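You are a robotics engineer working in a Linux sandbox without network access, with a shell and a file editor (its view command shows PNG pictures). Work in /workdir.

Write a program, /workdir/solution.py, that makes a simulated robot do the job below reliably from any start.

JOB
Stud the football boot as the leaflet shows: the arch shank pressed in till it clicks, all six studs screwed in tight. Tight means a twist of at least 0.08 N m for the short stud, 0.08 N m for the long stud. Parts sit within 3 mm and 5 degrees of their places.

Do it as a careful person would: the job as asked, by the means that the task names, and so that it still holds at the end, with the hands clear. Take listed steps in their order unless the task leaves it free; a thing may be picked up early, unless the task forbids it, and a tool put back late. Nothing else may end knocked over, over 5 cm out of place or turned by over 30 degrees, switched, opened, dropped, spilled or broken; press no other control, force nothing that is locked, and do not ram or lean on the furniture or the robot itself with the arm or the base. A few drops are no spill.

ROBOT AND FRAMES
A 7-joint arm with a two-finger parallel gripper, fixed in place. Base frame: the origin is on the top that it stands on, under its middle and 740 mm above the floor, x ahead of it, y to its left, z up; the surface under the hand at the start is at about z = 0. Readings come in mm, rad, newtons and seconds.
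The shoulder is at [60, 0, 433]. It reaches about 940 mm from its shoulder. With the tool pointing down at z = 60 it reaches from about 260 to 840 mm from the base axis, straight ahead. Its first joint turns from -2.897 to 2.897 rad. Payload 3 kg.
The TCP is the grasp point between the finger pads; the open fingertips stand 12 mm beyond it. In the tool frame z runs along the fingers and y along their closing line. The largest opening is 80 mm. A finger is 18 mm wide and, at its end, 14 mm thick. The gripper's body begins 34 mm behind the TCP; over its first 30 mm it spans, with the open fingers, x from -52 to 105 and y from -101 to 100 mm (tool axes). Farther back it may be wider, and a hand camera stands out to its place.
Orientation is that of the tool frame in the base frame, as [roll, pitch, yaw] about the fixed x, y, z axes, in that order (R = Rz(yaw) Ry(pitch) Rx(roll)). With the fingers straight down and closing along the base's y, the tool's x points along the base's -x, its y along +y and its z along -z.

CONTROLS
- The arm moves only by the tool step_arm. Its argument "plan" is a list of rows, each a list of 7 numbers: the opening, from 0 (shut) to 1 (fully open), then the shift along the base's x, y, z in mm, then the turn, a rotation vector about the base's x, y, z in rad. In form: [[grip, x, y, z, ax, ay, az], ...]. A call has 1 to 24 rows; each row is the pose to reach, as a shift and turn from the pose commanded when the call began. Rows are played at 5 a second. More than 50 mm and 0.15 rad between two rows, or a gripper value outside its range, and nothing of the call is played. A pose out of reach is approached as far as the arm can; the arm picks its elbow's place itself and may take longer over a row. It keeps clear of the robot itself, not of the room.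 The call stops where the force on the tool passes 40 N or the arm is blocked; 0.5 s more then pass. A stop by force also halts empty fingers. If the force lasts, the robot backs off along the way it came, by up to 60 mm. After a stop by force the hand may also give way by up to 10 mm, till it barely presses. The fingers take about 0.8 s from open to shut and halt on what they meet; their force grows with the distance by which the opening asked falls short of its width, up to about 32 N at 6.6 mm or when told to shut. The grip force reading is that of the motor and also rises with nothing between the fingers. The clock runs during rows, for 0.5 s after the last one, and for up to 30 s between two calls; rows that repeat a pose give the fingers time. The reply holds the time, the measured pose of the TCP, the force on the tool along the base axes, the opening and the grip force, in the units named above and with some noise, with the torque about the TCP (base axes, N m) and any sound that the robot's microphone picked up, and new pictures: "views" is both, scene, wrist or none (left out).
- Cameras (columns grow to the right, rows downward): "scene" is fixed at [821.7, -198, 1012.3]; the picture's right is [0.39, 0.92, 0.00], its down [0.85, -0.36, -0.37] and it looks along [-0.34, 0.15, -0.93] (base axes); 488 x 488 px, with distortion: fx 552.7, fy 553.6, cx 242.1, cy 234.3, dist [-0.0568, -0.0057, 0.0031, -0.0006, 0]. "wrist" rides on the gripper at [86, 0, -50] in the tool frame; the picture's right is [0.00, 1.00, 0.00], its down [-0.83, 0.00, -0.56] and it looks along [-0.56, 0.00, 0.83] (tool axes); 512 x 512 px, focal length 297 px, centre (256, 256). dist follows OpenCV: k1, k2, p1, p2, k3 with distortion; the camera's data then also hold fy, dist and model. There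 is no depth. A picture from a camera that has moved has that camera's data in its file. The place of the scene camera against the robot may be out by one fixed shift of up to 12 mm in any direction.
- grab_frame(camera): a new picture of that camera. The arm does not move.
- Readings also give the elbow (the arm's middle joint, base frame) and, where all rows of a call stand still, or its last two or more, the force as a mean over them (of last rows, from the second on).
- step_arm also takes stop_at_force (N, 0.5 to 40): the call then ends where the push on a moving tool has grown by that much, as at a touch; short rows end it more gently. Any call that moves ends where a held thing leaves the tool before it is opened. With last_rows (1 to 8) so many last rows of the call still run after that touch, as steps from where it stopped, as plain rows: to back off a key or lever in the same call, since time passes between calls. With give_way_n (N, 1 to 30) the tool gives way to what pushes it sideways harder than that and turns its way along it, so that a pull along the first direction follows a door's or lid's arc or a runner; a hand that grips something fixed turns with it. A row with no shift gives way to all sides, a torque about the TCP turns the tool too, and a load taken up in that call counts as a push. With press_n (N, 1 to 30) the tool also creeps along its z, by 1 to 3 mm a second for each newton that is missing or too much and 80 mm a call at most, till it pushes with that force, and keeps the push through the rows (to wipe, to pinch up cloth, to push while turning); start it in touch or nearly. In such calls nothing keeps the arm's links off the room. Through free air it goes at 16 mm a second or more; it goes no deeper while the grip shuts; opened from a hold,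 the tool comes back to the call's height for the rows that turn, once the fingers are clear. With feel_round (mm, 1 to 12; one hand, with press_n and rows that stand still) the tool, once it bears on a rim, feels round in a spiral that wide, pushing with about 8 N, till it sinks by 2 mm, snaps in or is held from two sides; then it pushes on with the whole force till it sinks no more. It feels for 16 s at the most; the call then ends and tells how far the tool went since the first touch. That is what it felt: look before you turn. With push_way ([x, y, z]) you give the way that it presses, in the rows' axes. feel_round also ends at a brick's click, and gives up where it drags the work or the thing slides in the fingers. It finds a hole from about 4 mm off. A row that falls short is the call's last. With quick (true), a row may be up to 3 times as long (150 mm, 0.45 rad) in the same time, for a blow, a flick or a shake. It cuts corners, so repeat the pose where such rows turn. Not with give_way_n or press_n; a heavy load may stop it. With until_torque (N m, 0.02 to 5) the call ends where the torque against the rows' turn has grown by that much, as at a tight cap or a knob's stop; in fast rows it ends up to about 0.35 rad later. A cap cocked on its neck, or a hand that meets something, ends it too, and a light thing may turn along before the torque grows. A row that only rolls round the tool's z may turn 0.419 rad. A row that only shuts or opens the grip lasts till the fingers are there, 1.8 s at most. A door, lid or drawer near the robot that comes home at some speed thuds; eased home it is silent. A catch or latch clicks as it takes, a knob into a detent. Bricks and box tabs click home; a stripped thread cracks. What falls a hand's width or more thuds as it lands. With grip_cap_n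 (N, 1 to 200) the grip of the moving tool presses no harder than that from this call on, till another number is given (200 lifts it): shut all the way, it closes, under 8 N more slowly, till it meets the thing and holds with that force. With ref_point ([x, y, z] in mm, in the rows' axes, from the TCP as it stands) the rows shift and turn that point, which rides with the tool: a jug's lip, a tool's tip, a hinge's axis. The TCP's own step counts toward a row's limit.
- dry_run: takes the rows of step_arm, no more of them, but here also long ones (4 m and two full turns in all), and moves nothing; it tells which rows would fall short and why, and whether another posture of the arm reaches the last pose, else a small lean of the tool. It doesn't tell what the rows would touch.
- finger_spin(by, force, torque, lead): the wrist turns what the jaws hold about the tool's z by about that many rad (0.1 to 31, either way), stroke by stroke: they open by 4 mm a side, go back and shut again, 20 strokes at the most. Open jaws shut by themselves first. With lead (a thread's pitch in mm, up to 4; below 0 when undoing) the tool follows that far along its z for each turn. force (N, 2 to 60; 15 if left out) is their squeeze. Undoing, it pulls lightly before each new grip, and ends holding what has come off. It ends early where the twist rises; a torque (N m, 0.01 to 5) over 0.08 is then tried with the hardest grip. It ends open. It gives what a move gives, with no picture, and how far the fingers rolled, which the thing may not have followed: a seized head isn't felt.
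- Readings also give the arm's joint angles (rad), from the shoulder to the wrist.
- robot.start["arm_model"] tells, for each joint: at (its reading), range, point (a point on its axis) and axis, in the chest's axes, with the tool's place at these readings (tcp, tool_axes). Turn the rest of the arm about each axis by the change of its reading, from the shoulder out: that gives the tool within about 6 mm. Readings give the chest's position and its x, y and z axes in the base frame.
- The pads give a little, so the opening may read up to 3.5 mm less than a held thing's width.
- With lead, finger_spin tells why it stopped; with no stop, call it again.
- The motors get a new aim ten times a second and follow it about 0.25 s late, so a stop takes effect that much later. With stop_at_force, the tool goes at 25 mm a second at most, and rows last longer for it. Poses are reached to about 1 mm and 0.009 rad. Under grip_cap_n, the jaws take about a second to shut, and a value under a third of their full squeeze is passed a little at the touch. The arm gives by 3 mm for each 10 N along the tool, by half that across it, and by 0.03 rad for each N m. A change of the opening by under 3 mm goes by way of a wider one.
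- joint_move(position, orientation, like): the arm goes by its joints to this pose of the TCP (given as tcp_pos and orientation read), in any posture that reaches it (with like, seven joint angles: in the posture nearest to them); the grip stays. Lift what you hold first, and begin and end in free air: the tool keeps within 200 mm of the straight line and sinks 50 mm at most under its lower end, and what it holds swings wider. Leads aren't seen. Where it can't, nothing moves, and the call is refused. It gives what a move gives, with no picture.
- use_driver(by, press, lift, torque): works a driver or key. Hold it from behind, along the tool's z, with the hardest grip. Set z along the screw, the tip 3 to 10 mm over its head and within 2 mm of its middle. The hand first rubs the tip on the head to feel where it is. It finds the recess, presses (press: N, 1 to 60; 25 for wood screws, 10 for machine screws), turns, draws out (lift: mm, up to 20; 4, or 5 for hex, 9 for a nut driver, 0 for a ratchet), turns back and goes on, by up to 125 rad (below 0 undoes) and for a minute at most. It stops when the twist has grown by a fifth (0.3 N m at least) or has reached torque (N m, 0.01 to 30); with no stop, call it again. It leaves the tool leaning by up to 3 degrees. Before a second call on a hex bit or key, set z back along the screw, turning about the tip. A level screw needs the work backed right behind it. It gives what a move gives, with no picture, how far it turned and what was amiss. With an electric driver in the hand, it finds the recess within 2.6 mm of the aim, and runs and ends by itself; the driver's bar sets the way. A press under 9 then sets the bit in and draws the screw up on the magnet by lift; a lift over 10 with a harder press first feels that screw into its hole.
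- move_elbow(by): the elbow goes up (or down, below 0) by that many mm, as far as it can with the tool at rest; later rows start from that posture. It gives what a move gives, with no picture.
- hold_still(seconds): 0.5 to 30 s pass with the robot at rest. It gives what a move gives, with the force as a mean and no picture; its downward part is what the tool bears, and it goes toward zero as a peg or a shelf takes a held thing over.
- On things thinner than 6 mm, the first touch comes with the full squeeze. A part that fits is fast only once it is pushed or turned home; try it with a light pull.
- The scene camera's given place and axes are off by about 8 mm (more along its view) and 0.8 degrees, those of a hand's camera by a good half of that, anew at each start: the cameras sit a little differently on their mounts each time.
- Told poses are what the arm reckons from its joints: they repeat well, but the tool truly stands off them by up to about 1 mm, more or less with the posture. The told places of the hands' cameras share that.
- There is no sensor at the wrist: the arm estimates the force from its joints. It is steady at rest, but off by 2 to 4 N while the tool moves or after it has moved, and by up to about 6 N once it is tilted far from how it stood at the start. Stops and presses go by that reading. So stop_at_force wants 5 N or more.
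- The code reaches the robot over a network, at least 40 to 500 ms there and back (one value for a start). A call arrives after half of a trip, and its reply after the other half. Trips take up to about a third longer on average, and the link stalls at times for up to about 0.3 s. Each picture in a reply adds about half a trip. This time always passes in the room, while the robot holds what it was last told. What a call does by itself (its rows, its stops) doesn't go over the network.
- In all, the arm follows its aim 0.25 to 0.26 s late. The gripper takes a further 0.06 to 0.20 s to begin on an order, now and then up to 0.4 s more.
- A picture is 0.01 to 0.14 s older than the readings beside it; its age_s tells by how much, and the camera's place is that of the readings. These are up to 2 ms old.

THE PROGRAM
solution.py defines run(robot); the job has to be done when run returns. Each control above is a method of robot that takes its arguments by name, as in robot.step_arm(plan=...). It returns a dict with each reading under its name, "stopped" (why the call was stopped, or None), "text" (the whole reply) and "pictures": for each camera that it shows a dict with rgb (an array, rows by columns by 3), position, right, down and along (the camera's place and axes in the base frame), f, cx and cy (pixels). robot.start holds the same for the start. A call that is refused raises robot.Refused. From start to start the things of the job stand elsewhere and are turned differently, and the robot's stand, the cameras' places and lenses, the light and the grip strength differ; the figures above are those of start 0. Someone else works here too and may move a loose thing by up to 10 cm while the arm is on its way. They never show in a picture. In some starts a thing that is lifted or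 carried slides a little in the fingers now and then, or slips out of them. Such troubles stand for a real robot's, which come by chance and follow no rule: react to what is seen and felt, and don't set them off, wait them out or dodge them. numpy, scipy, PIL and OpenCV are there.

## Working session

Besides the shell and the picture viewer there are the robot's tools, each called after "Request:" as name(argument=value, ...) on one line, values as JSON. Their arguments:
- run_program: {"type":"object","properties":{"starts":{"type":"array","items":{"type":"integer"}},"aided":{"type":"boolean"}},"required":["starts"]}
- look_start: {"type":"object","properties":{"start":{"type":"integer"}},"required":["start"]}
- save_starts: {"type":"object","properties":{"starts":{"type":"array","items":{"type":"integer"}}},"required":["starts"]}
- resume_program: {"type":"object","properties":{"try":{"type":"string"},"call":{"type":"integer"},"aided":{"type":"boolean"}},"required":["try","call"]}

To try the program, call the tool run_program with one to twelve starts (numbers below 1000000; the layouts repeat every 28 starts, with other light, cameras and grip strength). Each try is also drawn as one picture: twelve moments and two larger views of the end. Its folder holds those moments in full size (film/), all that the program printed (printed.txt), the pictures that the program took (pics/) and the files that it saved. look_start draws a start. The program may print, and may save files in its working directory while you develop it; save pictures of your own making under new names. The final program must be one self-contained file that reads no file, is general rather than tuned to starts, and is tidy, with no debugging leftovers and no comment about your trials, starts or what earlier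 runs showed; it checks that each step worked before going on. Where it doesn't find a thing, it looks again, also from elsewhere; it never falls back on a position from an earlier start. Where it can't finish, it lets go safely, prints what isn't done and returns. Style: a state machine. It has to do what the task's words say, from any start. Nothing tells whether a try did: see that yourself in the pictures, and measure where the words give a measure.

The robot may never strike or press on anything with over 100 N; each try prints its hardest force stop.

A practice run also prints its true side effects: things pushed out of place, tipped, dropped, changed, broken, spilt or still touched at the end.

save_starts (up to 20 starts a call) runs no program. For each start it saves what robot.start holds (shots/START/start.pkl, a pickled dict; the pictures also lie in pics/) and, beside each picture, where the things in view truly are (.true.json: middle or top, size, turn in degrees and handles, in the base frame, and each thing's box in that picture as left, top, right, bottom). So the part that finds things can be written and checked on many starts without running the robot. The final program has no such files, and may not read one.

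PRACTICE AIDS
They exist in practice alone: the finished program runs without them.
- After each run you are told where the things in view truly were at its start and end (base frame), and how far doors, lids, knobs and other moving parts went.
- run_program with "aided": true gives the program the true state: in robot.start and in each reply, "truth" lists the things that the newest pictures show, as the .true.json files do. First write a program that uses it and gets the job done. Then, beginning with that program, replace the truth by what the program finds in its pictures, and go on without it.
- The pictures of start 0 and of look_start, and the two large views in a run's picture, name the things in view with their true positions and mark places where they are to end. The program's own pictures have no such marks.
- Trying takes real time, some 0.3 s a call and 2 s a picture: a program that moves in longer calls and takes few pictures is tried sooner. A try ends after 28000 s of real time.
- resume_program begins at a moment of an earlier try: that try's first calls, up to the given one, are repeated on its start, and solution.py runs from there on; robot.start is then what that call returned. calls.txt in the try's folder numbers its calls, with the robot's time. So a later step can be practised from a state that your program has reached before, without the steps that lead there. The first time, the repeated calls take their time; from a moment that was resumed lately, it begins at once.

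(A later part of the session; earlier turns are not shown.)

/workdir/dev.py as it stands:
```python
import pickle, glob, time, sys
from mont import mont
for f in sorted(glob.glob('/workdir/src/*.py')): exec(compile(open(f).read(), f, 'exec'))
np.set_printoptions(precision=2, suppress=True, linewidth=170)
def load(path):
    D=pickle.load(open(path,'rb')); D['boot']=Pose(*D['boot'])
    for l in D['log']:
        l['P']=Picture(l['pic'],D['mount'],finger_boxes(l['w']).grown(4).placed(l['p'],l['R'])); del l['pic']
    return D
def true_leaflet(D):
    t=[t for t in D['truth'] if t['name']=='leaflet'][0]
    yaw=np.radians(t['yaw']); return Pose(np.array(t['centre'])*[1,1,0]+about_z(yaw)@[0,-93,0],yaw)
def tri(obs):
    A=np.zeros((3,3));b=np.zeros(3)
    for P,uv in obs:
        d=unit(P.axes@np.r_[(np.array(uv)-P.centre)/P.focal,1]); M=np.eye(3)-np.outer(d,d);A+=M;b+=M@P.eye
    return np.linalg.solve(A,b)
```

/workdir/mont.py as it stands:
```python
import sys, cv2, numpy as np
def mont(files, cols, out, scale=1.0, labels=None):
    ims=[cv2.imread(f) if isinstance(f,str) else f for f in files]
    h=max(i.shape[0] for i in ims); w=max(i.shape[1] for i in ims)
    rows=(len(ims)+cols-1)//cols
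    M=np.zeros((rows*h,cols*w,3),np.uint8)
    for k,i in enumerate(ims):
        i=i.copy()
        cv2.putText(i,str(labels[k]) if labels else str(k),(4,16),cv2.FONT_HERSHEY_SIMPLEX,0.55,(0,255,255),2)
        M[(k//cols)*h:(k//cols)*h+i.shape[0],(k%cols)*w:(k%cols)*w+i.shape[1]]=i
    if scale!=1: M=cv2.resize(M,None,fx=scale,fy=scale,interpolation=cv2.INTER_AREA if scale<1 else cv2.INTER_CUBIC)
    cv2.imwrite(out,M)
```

```bash
cd /workdir && cat src/70_job.py dev_tail.py ed.py
```

```text
# --------------------------------------------------------------------------------------------------
# The job
# --------------------------------------------------------------------------------------------------

class State(Enum):
    FIND_BOOT = auto()
    SURVEY = auto()
    CHOOSE = auto()
    INSPECT = auto()
    APPROACH = auto()
    MAKE_ROOM = auto()
    GRIP = auto()
    LAY_DOWN = auto()
    INSERT = auto()
    PRESS = auto()
    SCREW = auto()
    RECOVER = auto()
    FINISH = auto()
    END = auto()


class Job:
    """A state machine: each state's method does its step, checks it and names the next state."""
    MOST_TROUBLES, MOST_SURVEYS = 25, 14
    LEAFLET_PLAY = 42.0
    THREAD_PITCH, THREAD_TURN, TIGHT_TORQUE, LEAST_TORQUE = 0.8, 37.0, 0.115, 0.09

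    def __init__(self, robot):
        self.robot, self.arm = robot, Arm(robot)
        self.planner = Planner(self.arm)
        self.mount = np.zeros(6)
        self.scene = Scene([Seat(SHANK, SLOT)] + [Seat(SHORT_STUD, SOCKETS[i]) for i in (3, 5, 2, 4)]
                           + [Seat(LONG_STUD, SOCKETS[i]) for i in (1, 0)], [], Boxes.of())
        self.home = self.arm.q
        self.leaflet_home = None
        self.part = self.pick = self.hold = self.seat = self.course = None
        self.empty_spots = []
        self.troubles = self.surveys = 0
        self.survey_is_fresh = False

    def run(self):
        state = State.FIND_BOOT
        while state is not State.END:
            try:
                state = getattr(self, state.name.lower())()
            except Trouble as trouble:
                print(f"{state.name}: {trouble}")
                self.troubles += 1
                state = State.END if state is State.FINISH else State.RECOVER
        for seat in self.scene.seats:
            if not seat.done:
                print(f"Not done: the {seat.name}.")

    # Moving and looking

    def reach(self, q, obstacles=None):
        """Go to a posture; tells whether there was a way."""
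        try:
            self.arm.travel(q, obstacles or self.scene.obstacles())
        except NoWay:
            return False
        return True

    def take_up(self, approaches):
        """Go to the start of the first of some approaches to which there is a way."""
        for self.course in islice(approaches, 6):
            if self.reach(self.course.q):
                return self.course
        raise NoWay("the arm cannot get there")

    def snap(self):
        data = self.robot.grab_frame(camera="wrist")["pictures"]["wrist"]
        return Picture(data, self.mount, finger_boxes(self.arm.opening).grown(4).placed(self.arm.place, self.arm.axes))

    def look(self, target, distances, leans, cost, obstacles, blockers=None):
        """A list with the picture from the cheapest viewpoint that can be reached, or an empty one."""
        views = self.planner.views(target, distances, leans, cost, obstacles, blockers)
        return [self.snap()] if any(self.reach(q, obstacles) for q in islice(views, 5)) else []

    def look_closely(self, target, earlier, steepness):
        """A close picture at about this angle from the vertical, from a new side."""
        def cost(looks, distance):
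            alike = sum(3 * np.exp(4 * (looks @ picture.axes[:, 2] - 1)) for picture in earlier)
            return distance / 45 + 2.5 * np.abs(np.arccos(-looks[:, 2]) - np.radians(steepness)) + alike

        blockers = (self.scene.furniture() + COLUMN).grown(6)
        blockers = blockers.only(blockers.distance(target) > 0)
        return self.look(target, [115, 140, 170, 210, 270], [-22, -10, 4, 18, 32], cost, self.scene.obstacles(), blockers)

    def measure_boot(self, pictures):
        """Look at the sockets from all round, which also shows how the camera sits on its mount."""
        scene, close = self.scene, []
        for steepness in (0.6, 0.6, 0.6, 0.1):
            def cost(looks, far):
                alike = sum(6 * np.exp(4 * (looks @ picture.axes[:, 2] - 1)) for picture in close)
                return far / 60 + 4 * np.abs(np.arccos(-looks[:, 2]) - steepness) + alike
            close += self.look(scene.boot.origin, [185, 230], [0, 14, 30], cost, TABLE.grown(25) + scene.furniture())
        scene.boot, sightings = calibrate(pictures + close, scene.boot, self.mount)
        if sightings < 20:
            raise Trouble("the sockets were not seen well enough")

    # Finding things

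    def find_boot(self):
        """Find the boot roughly before going anywhere: where it stands tells where the walls are."""
        scene = self.scene
        for roll in (1.2, -1.2, -1.2, -1.2, 1.2, 1.2, 1.2, 1.2, -1.2):
            shown = self.robot.grab_frame(camera="scene")["pictures"]["scene"]
            scene.boot = find_boot(self.snap()) or find_boot(Picture(shown, np.zeros(6)))
            if scene.boot:
                break
            self.arm.slide(self.arm.place + 12 * UP, about_z(roll) @ self.arm.axes, step=25)
        else:
            print("The boot was not found.")
            return State.END
        self.arm.set_opening(FULL_OPENING)
        seen = self.look(scene.boot.origin, [300, 350, 420], [10, 22, 34], lambda looks, far: far / 100 + 8 * looks[:, 2],
                         ANYTHING_UNSEEN + scene.furniture().grown(30))
        scene.boot = find_boot(seen[0]) if seen else None
        if not scene.boot:
            raise Trouble("the boot is not where it seemed to be")
        return State.SURVEY

    def survey(self):
        """Look the whole bench over from above; each survey looks from somewhere else."""
        scene, first = self.scene, self.leaflet_home is None
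        if self.surveys == self.MOST_SURVEYS:
            return State.FINISH
        self.arm.set_opening(FULL_OPENING)
        shift, slant = 50 * self.arm.random.normal(size=2) * (self.surveys > 0), 0.25 * (self.surveys % 2)
        self.surveys += 1
        obstacles, pictures = scene.obstacles() + (ANYTHING_UNSEEN if scene.leaflet is None else Boxes.of()), []
        for spot in ((-260, -150), (0, -170), (260, -150), (260, 130), (0, 130), (-260, 130)):
            pictures += self.look(scene.boot.point(np.append(spot + shift, 0)) * [1, 1, 0], [420, 470, 540], [8, 20, 34],
                                  lambda looks, far: far / 200 + 3 * np.abs(np.arccos(-looks[:, 2]) - slant), obstacles)
        if len(pictures) < 3:
            raise Trouble("the bench cannot be looked over")
        if first:
            scene.boot, _ = calibrate(pictures, scene.boot, self.mount)
        scene.leaflet = find_leaflet(pictures, scene.boot) or scene.leaflet
        if scene.leaflet is None:
            raise Trouble("the leaflet was not found")
        if first:
            self.measure_boot(pictures)
            self.leaflet_home = scene.leaflet
        bench = BenchMap(pictures, scene.boot,
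                         STAND + COLUMN + scene.boot.boxes(BOOT).grown(2) + scene.leaflet.boxes(LEAFLET).grown(3))
        scene.holders = bench.holders()
        scene.loose = sorted(bench.parts(scene.furniture() + scene.holders), key=self.times_found_empty)
        self.survey_is_fresh = True
        return State.CHOOSE

    def times_found_empty(self, part):
        return sum(other.kind is part.kind and norm(other.centre - part.centre) < 10 for other in self.empty_spots)

    def choose(self):
        """Take up the first step of the leaflet that is not done."""
        waiting = [seat for seat in self.scene.seats if not seat.done]
        if not waiting:
            return State.FINISH
        kind, self.course = waiting[0].kind, None
        self.seat = next((seat for seat in waiting if seat.kind is kind and seat.filled), None)
        if self.seat:
            return State.PRESS if kind is SHANK else State.SCREW
        choice = [part for part in self.scene.loose if part.kind is kind and (part.fit > 0 or self.survey_is_fresh)]
        if not choice:
            return State.SURVEY
        self.part = choice[0]
        return State.INSPECT

    def inspect(self):
        """Measure how the chosen part lies, with more pictures for as long as that is in doubt."""
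        scene, guess, pictures = self.scene, self.part, []
        self.arm.set_opening(FULL_OPENING)
        for steepness in (55, 50, 10, 45, 30):
            pictures += self.look_closely(guess.centre, pictures, steepness)
            if len(pictures) < 2:
                continue
            best, second = fit_part(guess.kind, pictures, guess.centre, scene.floors(guess.centre))[:2]
            if best.fit < guess.kind.least_fit or len(pictures) > 2 and best.fit - second.fit > 12:
                break
        scene.loose.remove(guess)
        if len(pictures) < 2 or best.fit < guess.kind.least_fit:
            self.survey_is_fresh &= guess.fit <= 0 or self.times_found_empty(guess) > 0
            self.empty_spots.append(guess)
            return State.CHOOSE
        self.part = best
        scene.loose = [best] + [part for part in scene.loose if best.boxes.distance(part.centre).min() > 5]
        return State.APPROACH

    # Taking a part

    def approach(self):
        """Find a way to take the part and go to its start."""
        for picks in (self.planner.picks, self.planner.sweeps):
            for self.pick in islice(picks(self.part, self.scene), 6):
                self.course = self.pick.approach
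                self.arm.set_opening(self.pick.opening)
                if self.reach(self.course.q):
                    return State.GRIP
            if picks == self.planner.picks and self.leaflet_is_in_the_way():
                return State.MAKE_ROOM
        self.scene.loose.append(self.scene.loose.pop(0))
        raise Trouble(f"the {self.part.kind.name} cannot be reached")

    def leaflet_is_in_the_way(self):
        return self.scene.leaflet.boxes(LEAFLET).distance(self.part.centre).min() < 130 and self.leaflet_play() > 5 \
            and any(self.planner.picks(self.part, self.scene.with_leaflet_pushed(80)))

    def leaflet_play(self):
        """How far the leaflet may still go back, and yet be in its place and clear of the wall."""
        now, home, middles = self.scene.leaflet, self.leaflet_home, [[0, 0, 0], [0, 95, 0]]
        behind = now.point([np.clip(3 * now.local(self.part.centre)[0], -210, 210), 193, 0])
        to_wall = self.scene.boot.boxes(WALLS).distance(behind).min()
        return min(self.LEAFLET_PLAY - norm(now.point(middles) - home.point(middles)).max(), to_wall)

    def make_room(self):
        """Slide the leaflet back a little with the fingertips."""
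        self.arm.set_opening(0)
        course = self.take_up(self.planner.pushes(self.scene, self.part.centre, min(self.leaflet_play(), 24)))
        self.arm.slide(course.place, course.axes, step=2.5, rest=1, stop_at_force=12)
        self.arm.slide(course.place + course.back, course.axes, rest=1)
        return State.SURVEY

    def grip(self):
        """See that the part is still there, grip it and lift it."""
        arm, part, pick, course = self.arm, self.part, self.pick, self.course
        arm.settle(course.place + course.back, course.axes)
        again = refit_part(part, self.snap())
        if again.fit < part.kind.least_fit / 2 or norm(again.centre - part.centre) > 3.5:
            raise Trouble(f"the {part.kind.name} is not where it was")
        place = course.place + (again.centre - part.centre) / 2
        if not arm.slide(place + course.back / 4, course.axes, stop_at_force=12)["stopped"]:
            arm.slide(place, course.axes, step=4, rest=2, stop_at_force=12)
        if norm(arm.place - place) < 2.5:
            arm.set_opening(0)
        if arm.grip == 0 and arm.opening > 4:
            self.scene.loose.remove(part)
            self.hold = pick.hold
        else:
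            arm.set_opening(pick.opening)
        arm.slide(arm.place + course.back + 3 * UP, step=8, rest=1)
        if not self.hold:
            raise Trouble(f"the {part.kind.name} was not gripped")
        if not -3 < arm.opening - self.hold.width < 1.5:
            self.hold.width = arm.opening
            pick.lay_lean = np.clip(np.arcsin(course.axes[2, 0]), *LAY_LEANS)
        return State.INSERT if pick.lay_lean is None else State.LAY_DOWN

    def check_hold(self):
        """See that the part is still in the fingers, and how it sits there."""
        if self.arm.opening < 4:
            raise Trouble(f"the {self.hold.part.kind.name} has slipped out of the fingers")
        self.snap()

    def let_go(self):
        self.arm.set_opening(min(self.arm.opening + 9, FULL_OPENING))
        self.hold = None
        self.arm.slide(self.arm.place + 35 * UP, step=8, rest=1)

    def lay_down(self):
        """Set the held part down in a roomy place, nearer to upright than it was."""
        scene, held, lean = self.scene, self.hold.part, self.pick.lay_lean
        centres = scene.free_spots(self.arm.place) + (held.kind.depth(tool_axes(0.0, lean) @ held.axes) + LAY_GAP) * UP
        course = self.take_up(self.planner.settings(self.hold, centres, lean, ALL_ROUND, scene.obstacles()))
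        self.check_hold()
        self.arm.touch(course.place, course.axes, 12, LAY_GAP + 4, force=6)
        scene.loose.insert(0, Part(held.kind, centres[course.index], course.axes @ held.axes, 1))
        self.let_go()
        return State.CHOOSE

    # Fitting a part

    def insert(self):
        """Bring the held part over a seat, feel for the sole beside it, then for the hole, and let go."""
        arm, scene, kind = self.arm, self.scene, self.hold.part.kind
        course = self.take_up(self.planner.insertions(self.hold, scene))
        self.check_hold()
        self.seat, arm.clicks = scene.open_seats(kind)[course.index], 0
        aim = course.place + ENTRY_DEPTH * UP
        beside = scene.boot.point(self.beside_seat(aim, course.axes)) - scene.boot.origin
        aim[2] = arm.touch(aim + beside, course.axes, 8, 8)
        if not arm.reply["stopped"] or arm.opening < 4:
            raise Trouble(f"the {kind.name} does not meet the sole")
        along = unit(course.axes[:, 0] * [1, 1, 0])
        for x, y in POKES[kind is SHANK]:
            if arm.touch(aim + x * along + y * np.cross(UP, along), course.axes, 2.5, 6) < aim[2] - 0.65:
                break
        else:
            raise Trouble(f"the {kind.name} does not go in")
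        if arm.opening < 4:
            raise Trouble(f"the {kind.name} has slipped out of the fingers")
        self.seat.filled, self.seat.turned = True, 0.0
        self.let_go()
        return State.CHOOSE

    def beside_seat(self, place, axes):
        """A step from the seat onto the plain sole, in the boot's axes, that leaves the hand most room."""
        boot, inward = self.scene.boot, -np.sign(self.seat.spot[1])
        steps = 7.5 * unit(np.array([[0, 1, 0], [0, -1, 0]] if self.seat.kind is SHANK else
                                    [[0, inward, 0], [1, inward, 0], [-1, inward, 0], [1, 0, 0], [-1, 0, 0]], float))
        hands = hand_boxes(self.hold.width).placed(place + boot.point(steps) - boot.origin + 4 * UP,
                                                   np.tile(axes, (len(steps), 1, 1)))
        return steps[clearance(hands, self.scene.obstacles(), 5).round(1).argmax()]

    def go_over_seat(self, height, opening, yaws):
        """Bring the upright tool over the seat, with room for its wrist to turn; the approach to a height."""
        scene = self.scene
        places = np.tile(scene.boot.point(self.seat.spot + height * UP), (len(yaws), 1))
        self.arm.set_opening(opening)
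        approaches = self.planner.approaches(places, tool_axes(yaws), 0 * places + 30 * UP, 0 * yaws, opening,
                                             scene.obstacles(but=self.seat))
        return self.take_up(sorted(approaches, key=lambda approach: self.arm.model.wrist_room(approach.q) < 1.8))

    def is_home(self, place, axes, force):
        """Bear on the seat's part with the shut fingertips; whether its top is as low as it should be."""
        kind = self.seat.kind
        aim = np.append(place[:2], self.scene.boot.origin[2] + kind.foot - kind.home + kind.top + FINGERTIP)
        over = self.arm.touch(aim, axes, 10, 9, force) - aim[2]
        self.arm.slide(aim + 30 * UP, rest=1)
        return -2.5 < over < 2.4

    def give_up_seat(self, why):
        """Count the seat's part as loose again, to be looked for on the sole."""
        self.seat.filled = False
        self.scene.loose.insert(0, replace(self.seat.part(self.scene.boot, 0), fit=1))
        raise Trouble(f"the {self.seat.kind.name} {why}")

    def press(self):
        """Press the shank until it has clicked and is home."""
        course = self.go_over_seat(26, 0, self.scene.boot.yaw + ALL_ROUND[::6])
        if not (self.is_home(course.place, course.axes, 20) and self.arm.clicks):
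            if not self.is_home(course.place, course.axes, 32):
                self.give_up_seat("does not go home")
        self.seat.done = True
        return State.CHOOSE

    def screw(self):
        """Grip the stud from above and turn it in, until a fresh grip finds it tight at once."""
        arm, seat, opening = self.arm, self.seat, 2 * STUD_RADIUS + 9
        course = self.go_over_seat(19.5, opening, ALL_ROUND)
        arm.settle(course.place + 18 * UP, course.axes)
        tight = False
        while not tight and seat.turned < 2 * self.THREAD_TURN:
            sunk = min(seat.turned * self.THREAD_PITCH / (2 * np.pi), 4.2)
            arm.slide(arm.place, course.axes)
            if arm.slide(course.place - sunk * UP, course.axes, step=4, rest=2, stop_at_force=12)["stopped"]:
                break
            arm.set_opening(0)
            if not -3 < arm.opening - 2 * STUD_RADIUS < 1.5:
                break
            torque = self.TIGHT_TORQUE if seat.turned < 1.4 * self.THREAD_TURN else self.LEAST_TORQUE
            rolled, reached = arm.spin(np.clip(self.THREAD_TURN - seat.turned, 6, 18), self.THREAD_PITCH, torque)
            seat.turned += max(rolled, 1)
            tight = reached and rolled < 0.15
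        arm.set_opening(opening)
        arm.slide(arm.place + 28 * UP, rest=1)
        if not tight:
            self.give_up_seat("does not get tight")
        arm.set_opening(0)
        if not self.is_home(course.place, arm.axes, 7):
            raise Trouble(f"the {seat.kind.name} is tight, but not home")
        seat.done = True
        return State.CHOOSE

    # Troubles and the end

    def recover(self):
        """Get clear, and go on from what is in the hand."""
        if self.scene.boot is None or self.leaflet_home is None:
            return State.FIND_BOOT if self.troubles < self.MOST_TROUBLES else State.END
        if self.troubles >= self.MOST_TROUBLES + (5 if self.hold else 0):
            return State.FINISH
        self.arm.ease_off(self.scene.obstacles())
        if self.hold and self.arm.opening < 4:
            self.hold = None
            return State.SURVEY
        if self.course:
            self.planner.failed.append(self.course)
        if self.hold:
            self.pick.lay_lean = np.clip(self.hold.upright_lean, *LAY_LEANS)
            return State.LAY_DOWN
        return State.CHOOSE

    def finish(self):
        """Set down whatever is still held, and take the hand clear."""
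        if self.hold:
            self.arm.slide(self.arm.place * [1, 1, 0], step=20, stop_at_force=6)
            self.let_go()
        if not self.reach(self.home):
            self.arm.ease_off(self.scene.obstacles())
        return State.END


def run(robot):
    Job(robot).run()


import pickle, time, builtins, traceback, sys
_f = open('notes.txt', 'w'); _c = open('detail.txt', 'w')
np.set_printoptions(precision=2, suppress=True, linewidth=200)
_J = None
def print(*a):
    for f in (_f, _c): builtins.print('%5.0f' % _J.arm.reply['clock'], *a, file=f, flush=True)
def detail(*a): builtins.print('%5.0f' % _J.arm.reply['clock'], '  ', *a, file=_c, flush=True)
def _tilt(p): return np.degrees(np.arccos(np.clip(p.axes[2, 2], -1, 1)))
def _loc(p): return (_J.scene.boot.local(p)).round(1)
_MID = {'arch shank': 0, 'short stud': -0.6, 'long stud': 1.0}
def _wrap(owner, name, after):
    f = getattr(owner, name) if not isinstance(owner, dict) else owner[name]
    def g(*a, **k):
        r = f(*a, **k); after(r, *a, **k); return r
    if isinstance(owner, dict): owner[name] = g
    else: setattr(owner, name, g)
def _true_near(name, c):
    T = [t for t in _J.robot.last or [] if t['name'] == name]
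    if not T: return 'T none'
    t = min(T, key=lambda t: norm(t['centre'] - c)); return 'Terr %s t%d' % ((t['centre'] - c).round(1), t['tilt'])
_wrap(globals(), 'fit_part', lambda r, k, P, *a: detail('fit', k.name, len(P), _loc(r[0].centre), ' '.join('%.0f:%.0f' % (_tilt(p), p.fit) for p in r[:3]), _true_near(k.name, r[0].centre + r[0].axes[:, 2] * _MID[k.name])))
_wrap(globals(), 'refit_part', lambda r, p, P: detail('refit', (r.centre - p.centre)[:2], round(r.fit)))
_wrap(Arm, 'touch', lambda r, a, *x, **k: detail('touch', _J.scene.boot.local(a.place), a.reply['contact_force'], bool(a.reply['stopped']), a.opening))
_wrap(Arm, 'spin', lambda r, a, by, lead, tq: detail('spin', round(by, 1), tq, r, a.reply.get('strokes'), _loc(a.place), a.reply['contact_force'], '' if r[1] else a.reply['stopped']))
_wrap(Job, 'reach', lambda r, J, q, *a: r or detail('no way', q))
_wrap(Job, 'survey', lambda r, J: print('survey', J.surveys, 'leaf', _loc(J.scene.leaflet.origin)[:2], round(np.degrees(J.scene.leaflet.yaw - J.scene.boot.yaw), 1), ' '.join('%s%d,%d:%.0f' % (p.kind.name[0], *_loc(p.centre)[:2], p.fit) for p in J.scene.loose if p.fit > -2)))
_wrap(Job, 'inspect', lambda r, J: print('found' if r is State.APPROACH else 'ABSENT', J.part.kind.name, _loc(J.part.centre), 't%.0f' % _tilt(J.part), round(J.part.fit), _true_near(J.part.kind.name, J.part.centre + J.part.axes[:, 2] * _MID[J.part.kind.name])))
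_wrap(Job, 'approach', lambda r, J: print('PUSH') if r is State.MAKE_ROOM else print('  pick lean %.0f up %.0f' % (np.degrees(np.arcsin(J.course.axes[2, 0])), np.degrees(J.pick.hold.upright_lean)), J.pick.hold.part.centre, J.pick.opening, '' if J.pick.lay_lean is None else 'LAY %.0f' % np.degrees(J.pick.lay_lean)))
_wrap(Job, 'grip', lambda r, J: detail('gripped', J.arm.opening, r.name))
_wrap(Job, 'insert', lambda r, J: print('  in', J.seat.spot[:2], 'clicks', J.arm.clicks))
_wrap(Job, 'screw', lambda r, J: print('  tight after %.1f' % J.seat.turned))
_wrap(Job, 'press', lambda r, J: print('  pressed, clicks', J.arm.clicks))
_wrap(Job, 'lay_down', lambda r, J: print('  laid', _loc(J.scene.loose[0].centre), 't%.0f' % _tilt(J.scene.loose[0])))
class Spy:
    def __init__(s, robot): s._r = robot; s.start = robot.start; s.Refused = robot.Refused; s.log = []; s.truth = {}; s.last = None; s.n = 0
    def __getattr__(s, name):
        f = getattr(s._r, name)
        def g(**k):
            try: o = f(**k)
            except s.Refused as e:
                detail('REFUSED', name, str(e)[:80], _J.arm.q, np.array(k.get('like', 0))); raise
            s.n += 1
            fr = sys._getframe(1); names = []
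            while fr: names.append(fr.f_code.co_name); fr = fr.f_back
            names = [n for n in names if n not in ('g', 'call', 'rows', '<genexpr>')]
            st = o.get('stopped')
            if st and name != 'finger_spin' and not ('touch' in names and 'as much as was asked' in st): print('STOP', s.n, names[:4], st[:110], _loc(np.array(o['tcp_pos'])), np.array(o['joint angles']))
            if 'heard' in o.get('text', ''): print('HEARD', names[:3], [l for l in o['text'].split('\n') if 'heard' in l], o.get('heard'))
            if name == 'grab_frame' and k['camera'] == 'wrist':
                tag = next((t for n, t in (('measure_boot', 'calib'), ('survey', 'survey'), ('find_boot', 'find'), ('inspect', 'close'), ('check_hold', 'hold'), ('grip', 'pre')) if n in names), names[2])
                a = _J.arm; P = _J.part; H = _J.hold; s.last = o.get('truth')
                for t in o.get('truth') or []:
                    if 'stud' not in t['name'] and 'shank' not in t['name'] or 'holder' in t['name']: s.truth[t['name']] = t
                s.log.append(dict(name=tag, pic=o['pictures']['wrist'], p=a.place, R=a.axes, q=a.q, w=a.opening, truth=o.get('truth'), clock=a.reply['clock'], n=_J.surveys, call=s.n,
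                                  guess=P and (P.kind.name, P.centre, P.axes), hold=H and (H.part.kind.name, H.part.centre, H.part.axes)))
                if tag == 'hold' and o.get('truth') and H:
                    T = [t for t in o['truth'] if t['name'] == H.part.kind.name]
                    if T:
                        t = min(T, key=lambda t: norm(t['centre'] - a.place)); mid = H.part.centre + H.part.axes[:, 2] * _MID[t['name']]
                        print('  true hold error', ((t['centre'] - a.place) @ a.axes - mid).round(1), 'tilt', t['tilt'], 'vs %.0f' % np.degrees(np.arccos(np.clip((a.axes @ H.part.axes)[2, 2], -1, 1))), 'w', a.opening)
            return o
        return g
def run(robot):
    global _J
    spy = Spy(robot); _J = Job(spy); t0 = time.time()
    try: _J.run()
    except Exception: print('CRASH', traceback.format_exc())
    print('END done', sum(s.done for s in _J.scene.seats), 'troubles', _J.troubles, 'surveys', _J.surveys, 'calls', spy.n, 'real %.0f cpu %.0f' % (time.time() - t0, time.process_time()))
    if _J.scene.boot: pickle.dump(dict(log=spy.log, truth=list(spy.truth.values()), start=robot.start, boot=(_J.scene.boot.origin, _J.scene.boot.yaw), mount=_J.mount), open('log.pkl', 'wb'))
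def sub(path, old, new, count=1):
    path='/workdir/'+path if not path.startswith('/') else path
    s=open(path).read(); assert old in s, (path, old[:80]); open(path,'w').write(s.replace(old,new,count))
def between(path, a, b, new):
    path='/workdir/'+path
    s=open(path).read(); i=s.index(a); j=s.index(b,i) if b else len(s); open(path,'w').write(s[:i]+new+s[j:])
```

```bash
cd /workdir && cat tmp/probe3.py; cat t19.py; ls; ls runs | tail -20
```

```text
def _side(arm, tag):
    out=[]
    for ax,name in ((1,'y'),(0,'x')):
        d=unit(arm.axes[:,ax]*[1,1,0]); p0=arm.place; f0=np.array(arm.reply['contact_force'])
        for k in (2,-4,2):
            arm.rows([np.r_[k*d,0,0,0]]*2); out.append('%s%+.1f/%+.0f'%(name,(arm.place-p0)@d,(arm.reply['contact_force']-f0)@d))
        if tag=='ref': break
    print('   side',tag,' '.join(out),'z %.2f'%_loc(arm.place)[2])
_OFF=None
def _insert(self):
    global _OFF
    arm, scene, kind = self.arm, self.scene, self.hold.part.kind
    if _OFF is None: _OFF=np.random.default_rng(int(abs(arm.q[0])*1e4))
    course = self.take_up(self.planner.insertions(self.hold, scene)); self.check_hold()
    self.seat = scene.open_seats(kind)[course.index]
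    aim = course.place + ENTRY_DEPTH * UP
    beside = scene.boot.point(self.beside_seat(aim, course.axes)) - scene.boot.origin
    aim[2] = arm.touch(aim + beside, course.axes, 8, 8); print('  ref',kind.name,_loc(arm.place)); _side(arm,'ref')
    arm.slide(arm.place+6*UP,rest=1)
    r=_OFF.choice([0,2.5,3.5,4.5]); a=_OFF.uniform(0,6.28); off=r*np.array([np.cos(a),np.sin(a),0])
    z=arm.touch(aim+off,course.axes,6,6); print('  off',r,'depth %.2f'%(aim[2]-z),(arm.place-aim)[:2],arm.reply['contact_force'])
    if r==0: _side(arm,'first')
    t0=arm.reply['clock']
    arm.rows(np.zeros((4,6)),press_n=8,feel_round=5,push_way=[0,0,-1])
    print('  felt %.1fs depth %.2f'%(arm.reply['clock']-t0,aim[2]-arm.place[2]),(arm.place-aim)[:2],arm.reply['contact_force'],arm.opening,arm.reply['stopped'],[k for k in arm.reply if k not in self.robot.start])
    _side(arm,'after'); self.check_hold()
    self.seat.filled=self.seat.done=True; self.let_go(); self.snap()
    c=scene.boot.point(self.seat.spot); t=min([t for t in self.robot.last if t['name']==kind.name],key=lambda t:norm(t['centre']-c),default=None)
    print('  result',t and (scene.boot.local(np.array(t['centre']))-self.seat.spot).round(1),t and t['tilt'])
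    return State.CHOOSE
Job.insert=_insert
_init=Job.__init__
def _new(self,r): _init(self,r); s=self.scene.seats; self.scene.seats=s[5:]+s[1:3]+s[:1]
Job.__init__=_new; Job.MOST_TROUBLES=4
# offline pick planning on all layouts
from dev import *
from t8 import KIND
L=pickle.load(open('tmp/layouts.pkl','rb'))
class R: Refused=Exception
def job_for(s):
    d=L[s]; r=R(); r.start=d['start']; J=Job(r); S=J.scene; S.boot=Pose(*d['boot']); S.leaflet=J.leaflet_home=Pose(*d['leaflet']); S.holders=Boxes(*d['holders']); return J
def part_of(t,yaw=None):
    k=KIND[t['name']]; a=lying(np.radians(t['yaw']) if yaw is None else yaw,np.radians(t['tilt'] if t['tilt']>8 else 0))
    c=np.array(t['centre'],float); c[2]=k.depth(a)+(7 if c[2]>15 else 0); return Part(k,c,a,100)
def routed(J,q,op):
    J.arm.reply=dict(J.arm.reply,gripper_width=op)
    try: return J.arm.route(q,J.scene.obstacles())
    except NoWay: return None
def plan(J,part):
    J.part=part; t0=time.time(); pre=''
    for picks in (J.planner.picks,J.planner.sweeps):
      for n,k in enumerate(islice(picks(part,J.scene),6)):
        ap=k.approach; r=routed(J,ap.q,k.opening)
        if not r: print("   noway",picks.__name__,k.opening,ap.q,ap.cost.round(2),J.arm.model.room(ap.q[None],k.opening,J.scene.obstacles())); continue
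        g=clearance(HAND.placed(ap.place[None],ap.axes[None]),J.scene.obstacles(but=part))[0]
        lean=np.degrees(np.arcsin(ap.axes[2,0]))
        if k.lay_lean is None and abs(lean)<20 and g>5 and not n and abs(k.hold.upright_lean)<0.4: return ''
        return 'lean %.0f %s off %s w%d op%d gap %.0f try%d legs%d %.0fs'%(lean,'ins %.0f'%np.degrees(k.hold.upright_lean) if k.lay_lean is None else 'LAY %.0f'%np.degrees(k.lay_lean),k.hold.part.centre.round(1),k.hold.width,k.opening,g,n,len(r),time.time()-t0)
      if picks==J.planner.picks:
        if J.leaflet_is_in_the_way():
            by=min(J.leaflet_play(),24)
            ap=next((a for a in islice(J.planner.pushes(J.scene,part.centre,by),6) if routed(J,a.q,0)),None)
            lf=J.scene.leaflet; a=lf.local(ap.place)[0]; d=np.sign(a)*(212 if abs(a)>60 else 3000); th=by/(a+d)
            J.scene.leaflet=Pose(lf.point([93*th,d*th,0]),lf.yaw+th); return 'PUSH %.0f %s %.0fs -> '%(by,lf.local(ap.place).round(),time.time()-t0)+plan(J,part)
    return 'NONE %.0fs'%(time.time()-t0)
if __name__=='__main__':
  for s in ([112+int(a) for a in sys.argv[2:]] or list(L))[int(sys.argv[1])::2]:
    J=job_for(s); parts=[part_of(t) for t in L[s]['parts'][:7]]
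    for p in sorted(parts,key=lambda p:list(KIND.values()).index(p.kind)):
        J.scene.loose=parts; r=plan(J,p)
        if r: print(s%28,p.kind.name[:2],'t%.0f'%np.degrees(np.arccos(p.axes[2,2].clip(-1,1))),J.scene.boot.local(p.centre)[:2].round(),'r%.0f'%norm(p.centre),r,flush=True)
        parts=[o for o in parts if o is not p]; seat=J.scene.open_seats(p.kind)[0]; seat.filled=seat.done=True
__pycache__
ba0.py
build.sh
crops.py
dev.py
dev_tail.py
e1.py
e2.py
e3.py
ed.py
explib.py
geo0.py
kin.py
mont.py
pics
runs
scn.py
shots
solution.py
src
start0
t1.py
t10.py
t11.py
t12.py
t13.py
t14.py
t15.py
t16.py
t17.py
t18.py
t19.py
t2.py
t20.py
t21.py
t22.py
t3.py
t4.py
t5.py
t6.py
t7.py
t8.py
t9.py
t_arm.py
tmp
016_start132
016_start133
016_start134
016_start135
016_start136
016_start137
016_start138
016_start139
017_start27
018_start133
019_start25
020_start112
020_start113
020_start115
020_start123
021_start112
021_start114
021_start116
021_start117
021_start120
```

View /workdir/start0/pics/000_scene.png

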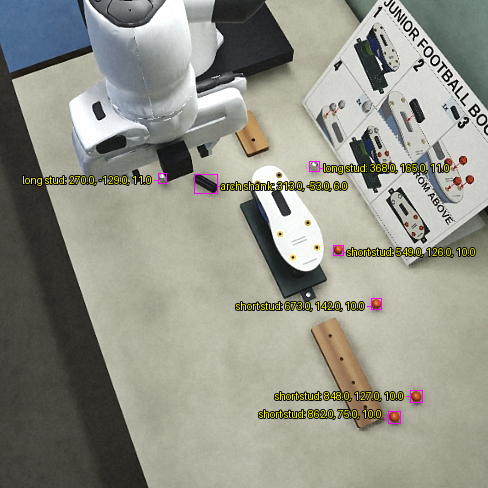

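```bash
cd /workdir && cat runs/021_start114/notes.txt | cut -c1-220 | head -60; cat dev.py | head -60
```

```text
   58 survey 1 leaf [-49.9 178. ] -2.3 s12,91:14 s122,45:14 s294,-172:14 s-69,99:12 l-118,-113:8 l33,-158:5 a-185,-49:5 l-588,389:-0 l-586,-371:-0
   88 found long stud [-117.5 -110.1 -117.1] t0 95 Terr [-1.1 -0.1 -0.4] t0
   96   pick lean 0 up 0 [ 0. -0.  6.] 34.0 
  110   true hold error [-0.1  0.5  0.1] tilt 1 vs 0 w 16.9
  118   ref long stud [-77.5  13.6  17.1]
  121    side ref y+1.4/-0 y-2.5/+2 y-0.8/+2 z 17.30
  126   off 0.0 depth 0.20 [-0.83  0.8 ] [-1.6, -1.0, 1.3]
  131    side first y+0.0/-6 y-0.1/+3 y+0.0/-2 x+0.0/-2 x-0.1/+6 x-0.1/+0 z 16.80
  131 STOP 84 ['_insert', 'run', 'run', '<module>'] stopped in row 4: it sank and bears again, or is held from two sides; the commanded pose is now the measured o [-79.7  20.8  16.7] [-1.16  0.2  -0.01  2.86  0.05  0.08 
  137   felt 5.8s depth 0.40 [-0.93  0.7 ] [2.0, -0.1, 0.5] 16.4 stopped in row 4: it sank and bears again, or is held from two sides; the commanded pose is now the measured one ['mean force', "joints allow a turn about 
  143    side after y+0.1/-7 y+0.0/+7 y+0.0/+0 x+0.1/-7 x+0.0/+3 x+0.0/-3 z 16.60
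  143   true hold error [-0.8  0.6  0.1] tilt 0 vs 0 w 16.4
  146   result [-0.2 -0.3 11.5] 0
  163 found long stud [  33.5 -154.6 -117.1] t0 105 Terr [-1.1  0.1 -0.4] t0
  171   pick lean 0 up 0 [ 0. -0.  6.] 34.0 
  185   true hold error [-0.6  0.5 -0.7] tilt 0 vs 0 w 16.6
  193   ref long stud [-78.  -13.9  16.4]
  196    side ref y+1.3/-1 y-2.3/-0 y-0.5/+0 z 16.40
  204   off 3.5 depth -0.10 [-0.39 -3.22] [0.9, -0.5, 0.6]
  204 STOP 134 ['_insert', 'run', 'run', '<module>'] stopped in row 4: it sank and bears again, or is held from two sides; the commanded pose is now the measured o [-78.5 -22.1  16.1] [-1.26  0.23 -0.03  2.8   0.05  0.11
  210   felt 5.8s depth 0.30 [-0.59 -0.52] [1.9, -0.5, 0.8] 16.9 stopped in row 4: it sank and bears again, or is held from two sides; the commanded pose is now the measured one ['mean force', "joints allow a turn about 
  216    side after y+0.0/-6 y-0.1/+7 y+0.0/-0 x+0.0/-7 x-0.1/+6 x-0.1/+1 z 16.10
  216   true hold error [ 0.4  0.3 -0.4] tilt 0 vs 0 w 16.9
  219   result [-0.1 -0.4 11.5] 0
  232 found short stud [  10.2   90.8 -118.7] t90 184 Terr [-0.2 -0.3  0.2] t90
  244   pick lean -4 up -94 [-2.    0.35  6.  ] 36.0 LAY -4
  258   true hold error [-1.4 -0.2 -1.7] tilt 91 vs 90 w 18.7
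  270   laid [ -40.  -220.  -117.2] t90
  283 found short stud [ -42.3 -220.9 -118.7] t90 154 Terr [-1.  -0.2  0.2] t90
  291   pick lean 24 up -66 [ 2. -0.  9.] 34.0 
  308   true hold error [ 0.1 -0.2 -0.4] tilt 1 vs 0 w 16.4
  316   ref short stud [27.2 12.3 16.3]
  318    side ref y+1.2/-1 y-2.5/-1 y-0.4/-1 z 16.30
  326   off 2.5 depth -0.20 [ 0.08 -2.4 ] [0.3, 1.5, 2.7]
  326 STOP 213 ['_insert', 'run', 'run', '<module>'] stopped in row 4: it sank and bears again, or is held from two sides; the commanded pose is now the measured o [27.4 18.3 14.7] [-1.63  0.78  0.27  1.91  0.49  1.44 -2
  333   felt 6.6s depth 1.60 [-1.42 -0.7 ] [1.5, 0.6, 2.4] 16.4 stopped in row 4: it sank and bears again, or is held from two sides; the commanded pose is now the measured one ['mean force', "joints allow a turn about t
  339    side after y+0.1/-6 y+0.0/+6 y+0.0/+1 x+0.0/-4 x-0.1/+4 x+0.0/+1 z 14.70
  339   true hold error [ 75.7  73.9 138.5] tilt 0 vs 0 w 16.4
  342   result [ -96.3   71.4 -117.5] 0
  365 found short stud [ 122.2   44.8 -117.1] t0 155 Terr [-1.  -0.9  0.2] t0
  377   pick lean -20 up -20 [ 0. -0.  7.] 34.0 
  391   true hold error [-0.3 -0.1  0.2] tilt 0 vs 0 w 16.6
  397   ref short stud [76.1 13.6 17.4]
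  400    side ref y+1.9/-0 y-2.3/+1 y-0.1/-0 z 17.30
  406   off 3.5 depth -0.10 [-3.12 -0.24] [0.7, -0.2, 1.7]
  406 STOP 265 ['_insert', 'run', 'run', '<module>'] stopped in row 4: it sank and bears again, or is held from two sides; the commanded pose is now the measured o [74.6 20.2 15.8] [-1.2   0.52  0.15  2.14 -0.23  0.84 -3
  412   felt 6.0s depth 1.60 [-1.32  0.06] [0.9, 0.4, 1.2] 16.4 stopped in row 4: it sank and bears again, or is held from two sides; the commanded pose is now the measured one ['mean force', "joints allow a turn about t
  417    side after y+0.0/-5 y+0.0/+5 y+0.0/-0 x+0.0/-7 x+0.0/+5 x+0.0/-0 z 15.80
  417   true hold error [-0.1  0.1  0.2] tilt 0 vs 0 w 16.4
  420   result [-1.2 -1.   8.5] 0
  442 found arch shank [-188.9  -52.5 -121.5] t0 500 Terr [-0.4 -0.3  0. ] t0
  447   pick lean 0 up 0 [ 0. -0. 11.] 33.0 
  461   true hold error [ 0.6  0.2 -0.1] tilt 0 vs 0 w 16.1
  465   ref arch shank [-27.4   8.2  17.6]
  468    side ref y+2.4/-0 y-1.5/+0 y+0.3/-0 z 17.50
  472   off 4.5 depth 0.10 [3.59 2.64] [0.3, -0.3, 1.8]
  472 STOP 309 ['_insert', 'run', 'run', '<module>'] stopped in row 4: it sank and bears again, or is held from two sides; the commanded pose is now the measured o [-27.4   0.   13.5] [-0.96  0.29 -0.16  2.68  0.27  0.18
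  472 HEARD ['_insert', 'run', 'run'] ['heard: snap'] snap
  482   felt 9.9s depth 4.10 [-0.81 -0.46] [1.0, -2.5, 1.4] 16.1 stopped in row 4: it sank and bears again, or is held from two sides; the commanded pose is now the measured one ['mean force', "joints allow a turn about 
  488    side after y+0.1/-6 y+0.0/+8 y+0.0/+2 x+0.1/-6 x+0.0/+7 x+0.0/+0 z 13.50
import pickle, glob, time, sys
from mont import mont
for f in sorted(glob.glob('/workdir/src/*.py')): exec(compile(open(f).read(), f, 'exec'))
np.set_printoptions(precision=2, suppress=True, linewidth=170)
def load(path):
    D=pickle.load(open(path,'rb')); D['boot']=Pose(*D['boot'])
    for l in D['log']:
        l['P']=Picture(l['pic'],D['mount'],finger_boxes(l['w']).grown(4).placed(l['p'],l['R'])); del l['pic']
    return D
def true_leaflet(D):
    t=[t for t in D['truth'] if t['name']=='leaflet'][0]
    yaw=np.radians(t['yaw']); return Pose(np.array(t['centre'])*[1,1,0]+about_z(yaw)@[0,-93,0],yaw)
def tri(obs):
    A=np.zeros((3,3));b=np.zeros(3)
    for P,uv in obs:
        d=unit(P.axes@np.r_[(np.array(uv)-P.centre)/P.focal,1]); M=np.eye(3)-np.outer(d,d);A+=M;b+=M@P.eye
    return np.linalg.solve(A,b)
```

```bash
cd /workdir && grep -n -B3 -A3 "cannot get there" runs/020_start115/detail.txt runs/020_start123/detail.txt | cut -c1-230 | head -70
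```

```text
runs/020_start115/detail.txt-84- 1121    no way [ 0.51  0.33 -0.72  2.55 -2.56 -0.4  -3.08]
runs/020_start115/detail.txt-85- 1121    REFUSED joint_move it found no way there; nothing moved [-0.24  0.28 -0.14  2.72 -0.1  -0.25 -0.97] [ 0.17  0.31 -0.47  2.64 -1.3  -0.33 -1.93]
runs/020_start115/detail.txt-86- 1121    no way [ 0.57  0.34 -0.79  2.57 -2.5  -0.41 -2.89]
runs/020_start115/detail.txt:87: 1121 INSERT: the arm cannot get there
runs/020_start115/detail.txt-88- 1128   true hold error [ 1.1  0.4 -0.6] tilt 0 vs 0 w 16.8
runs/020_start115/detail.txt-89- 1138    touch [-240.4  -180.39 -111.78] [0.2, 0.4, -1.5] True 16.8
runs/020_start115/detail.txt-90- 1141   laid [-240.  -180.  -116.2] t0
--
runs/020_start123/detail.txt-18-  152   pick lean -36 up 4 [-2.   -0.08 10.  ] 35.0 LAY -36
runs/020_start123/detail.txt-19-  157    refit [-0.91  0.09] 109
runs/020_start123/detail.txt-20-  164    gripped 16.5 LAY_DOWN
runs/020_start123/detail.txt:21:  164 LAY_DOWN: the arm cannot get there
runs/020_start123/detail.txt-22-  172   true hold error [1.9 0.4 0.4] tilt 40 vs 13 w 16.5
runs/020_start123/detail.txt-23-  182    touch [  81.13 -260.38 -108.53] [-1.0, -0.2, 1.7] True 16.5
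runs/020_start123/detail.txt-24-  185   laid [  80.  -260.  -115.4] t13
```

```bash
cd /workdir && sed -n 66,92p runs/020_start115/detail.txt | cut -c1-230; echo; sed -n 14,30p runs/020_start123/detail.txt | cut -c1-230; grep -h REFUSED runs/0*/detail.txt runs/0*/notes.txt 2>/dev/null| cut -c1-200 | sort | uniq | head -40
```

```text
 1055    spin 6.0 0.115 (0.035, True) 2 [73.3 19.  12.7] [1.3, -0.2, -1.4] 
 1065    touch [73.19 21.5  25.52] [1.1, 0.3, -0.9] True 0.0
 1066   tight after 43.0
 1080    fit short stud 2 [ 227.    67.4 -117.7] 0:163 42:114 90:99 Terr [-1.6  0.3  0.2] t0
 1088    fit short stud 3 [ 227.4   67.1 -117.7] 0:137 42:113 90:97 Terr [-1.1  0.3  0.2] t0
 1088 found short stud [ 227.4   67.1 -117.7] t0 137 Terr [-1.1  0.3  0.2] t0
 1098   pick lean 0 up 0 [ 0. -0.  6.] 34.0 
 1104    refit [-0.25 -0.59] 161
 1112    gripped 16.8 INSERT
 1114    REFUSED joint_move it found no way there; nothing moved [-0.82  0.44  0.27  2.75  0.76 -0.31  0.1 ] [-0.89  0.35  0.65  2.65  1.74 -0.41  0.4 ]
 1114    no way [-0.7   0.34  0.81  2.57  2.49 -0.41  0.95]
 1114    REFUSED joint_move it found no way there; nothing moved [-0.82  0.44  0.27  2.75  0.76 -0.31  0.1 ] [-0.87  0.35  0.64  2.65  1.72 -0.41  0.55]
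 1114    no way [-0.7   0.34  0.8   2.57  2.49 -0.41  1.2 ]
 1114    REFUSED joint_move it found no way there; nothing moved [-0.82  0.44  0.27  2.75  0.76 -0.31  0.1 ] [-0.87  0.34  0.63  2.65  1.72 -0.4   0.67]
 1114    no way [-0.68  0.34  0.78  2.56  2.51 -0.41  1.45]
 1121    REFUSED joint_move it found no way there; nothing moved [-0.24  0.28 -0.14  2.72 -0.1  -0.25 -0.97] [ 0.19  0.31 -0.5   2.64 -1.35 -0.33 -1.75]
 1121    no way [ 0.58  0.34 -0.8   2.57 -2.49 -0.41 -2.64]
 1121    REFUSED joint_move it found no way there; nothing moved [-0.24  0.28 -0.14  2.72 -0.1  -0.25 -0.97] [ 0.14  0.31 -0.43  2.64 -1.33 -0.32 -2.03]
 1121    no way [ 0.51  0.33 -0.72  2.55 -2.56 -0.4  -3.08]
 1121    REFUSED joint_move it found no way there; nothing moved [-0.24  0.28 -0.14  2.72 -0.1  -0.25 -0.97] [ 0.17  0.31 -0.47  2.64 -1.3  -0.33 -1.93]
 1121    no way [ 0.57  0.34 -0.79  2.57 -2.5  -0.41 -2.89]
 1121 INSERT: the arm cannot get there
 1128   true hold error [ 1.1  0.4 -0.6] tilt 0 vs 0 w 16.8
 1138    touch [-240.4  -180.39 -111.78] [0.2, 0.4, -1.5] True 16.8
 1141   laid [-240.  -180.  -116.2] t0
 1149    fit short stud 2 [-240.5 -179.1 -117.7] 0:167 42:127 90:115 Terr [-1.2  0.1  0.2] t0
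 1157    fit short stud 3 [-240.5 -179.2 -117.7] 0:142 42:122 107:101 Terr [-1.1  0.   0.2] t0

  118   pressed, clicks 1
  126    fit short stud 2 [ 114.     0.9 -109.1] 42:153 90:142 0:138 Terr [ 0.6  0.2 -1.1] t0
  136    fit short stud 3 [ 113.7    0.8 -109.1] 42:148 0:127 90:126 Terr [ 0.9  0.3 -1.1] t0
  136 found short stud [ 113.7    0.8 -109.1] t42 148 Terr [ 0.9  0.3 -1.1] t0
  152   pick lean -36 up 4 [-2.   -0.08 10.  ] 35.0 LAY -36
  157    refit [-0.91  0.09] 109
  164    gripped 16.5 LAY_DOWN
  164 LAY_DOWN: the arm cannot get there
  172   true hold error [1.9 0.4 0.4] tilt 40 vs 13 w 16.5
  182    touch [  81.13 -260.38 -108.53] [-1.0, -0.2, 1.7] True 16.5
  185   laid [  80.  -260.  -115.4] t13
  191    fit short stud 2 [  81.5 -260.9 -118.1] 42:135 90:109 107:92 Terr [-0.1  1.1 -1.1] t42
  197    fit short stud 3 [  81.4 -260.2 -118.1] 42:137 90:94 107:91 Terr [-0.   0.3 -1.1] t42
  197 found short stud [  81.4 -260.2 -118.1] t42 137 Terr [-0.   0.3 -1.1] t42
  203   pick lean 0 up 42 [-4. -0.  6.] 34.0 
  208    refit [-1.75  0.  ] 89
  215    gripped 16.8 INSERT
 1114    REFUSED joint_move it found no way there; nothing moved [-0.82  0.44  0.27  2.75  0.76 -0.31  0.1 ] [-0.87  0.34  0.63  2.65  1.72 -0.4   0.67]
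 1114    REFUSED joint_move it found no way there; nothing moved [-0.82  0.44  0.27  2.75  0.76 -0.31  0.1 ] [-0.87  0.35  0.64  2.65  1.72 -0.41  0.55]
 1114    REFUSED joint_move it found no way there; nothing moved [-0.82  0.44  0.27  2.75  0.76 -0.31  0.1 ] [-0.89  0.35  0.65  2.65  1.74 -0.41  0.4 ]
 1121    REFUSED joint_move it found no way there; nothing moved [-0.24  0.28 -0.14  2.72 -0.1  -0.25 -0.97] [ 0.14  0.31 -0.43  2.64 -1.33 -0.32 -2.03]
 1121    REFUSED joint_move it found no way there; nothing moved [-0.24  0.28 -0.14  2.72 -0.1  -0.25 -0.97] [ 0.17  0.31 -0.47  2.64 -1.3  -0.33 -1.93]
 1121    REFUSED joint_move it found no way there; nothing moved [-0.24  0.28 -0.14  2.72 -0.1  -0.25 -0.97] [ 0.19  0.31 -0.5   2.64 -1.35 -0.33 -1.75]
 1182    REFUSED joint_move it found no way there; nothing moved [0.03 0.28 0.34 2.55 1.23 0.01 0.64] [-0.68  0.34  0.78  2.56  2.51 -0.41  1.45]
 1182    REFUSED joint_move it found no way there; nothing moved [0.03 0.28 0.34 2.55 1.23 0.01 0.64] [-0.7   0.34  0.8   2.57  2.49 -0.41  1.2 ]
 1182    REFUSED joint_move it found no way there; nothing moved [0.03 0.28 0.34 2.55 1.23 0.01 0.64] [-0.7   0.34  0.81  2.57  2.49 -0.41  0.95]
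 2186    REFUSED joint_move it found no way there; nothing moved [ 0.91  0.45  0.5   2.58 -1.03 -0.53 -1.32] [ 0.12  0.48  0.07  2.4  -1.64 -0.04 -1.46]
 2546    REFUSED joint_move it found no way there; nothing moved [-1.23  0.47  1.73  2.91 -0.59  0.83 -2.54] [-0.47  0.42  0.87  2.92 -0.83  0.49 -2.4 ]
 2832    REFUSED joint_move it found no way there; nothing moved [-1.69 -0.83  0.25  2.08  0.46  1.87  1.58] [-1.4  -1.21  0.27  2.11  0.41  1.81  1.38]
 3524    REFUSED joint_move it found no way there; nothing moved [-1.35 -1.13  0.17  2.6   0.75  1.29 -2.94] [-1.42 -1.3   0.46  2.35  0.61  1.73 -3.32]
 3566    REFUSED joint_move it found no way there; nothing moved [-1.4  -0.69  0.14  2.09 -0.27  1.8  -0.87] [-1.48 -1.15  0.16  2.07 -0.32  1.79 -0.85]
```

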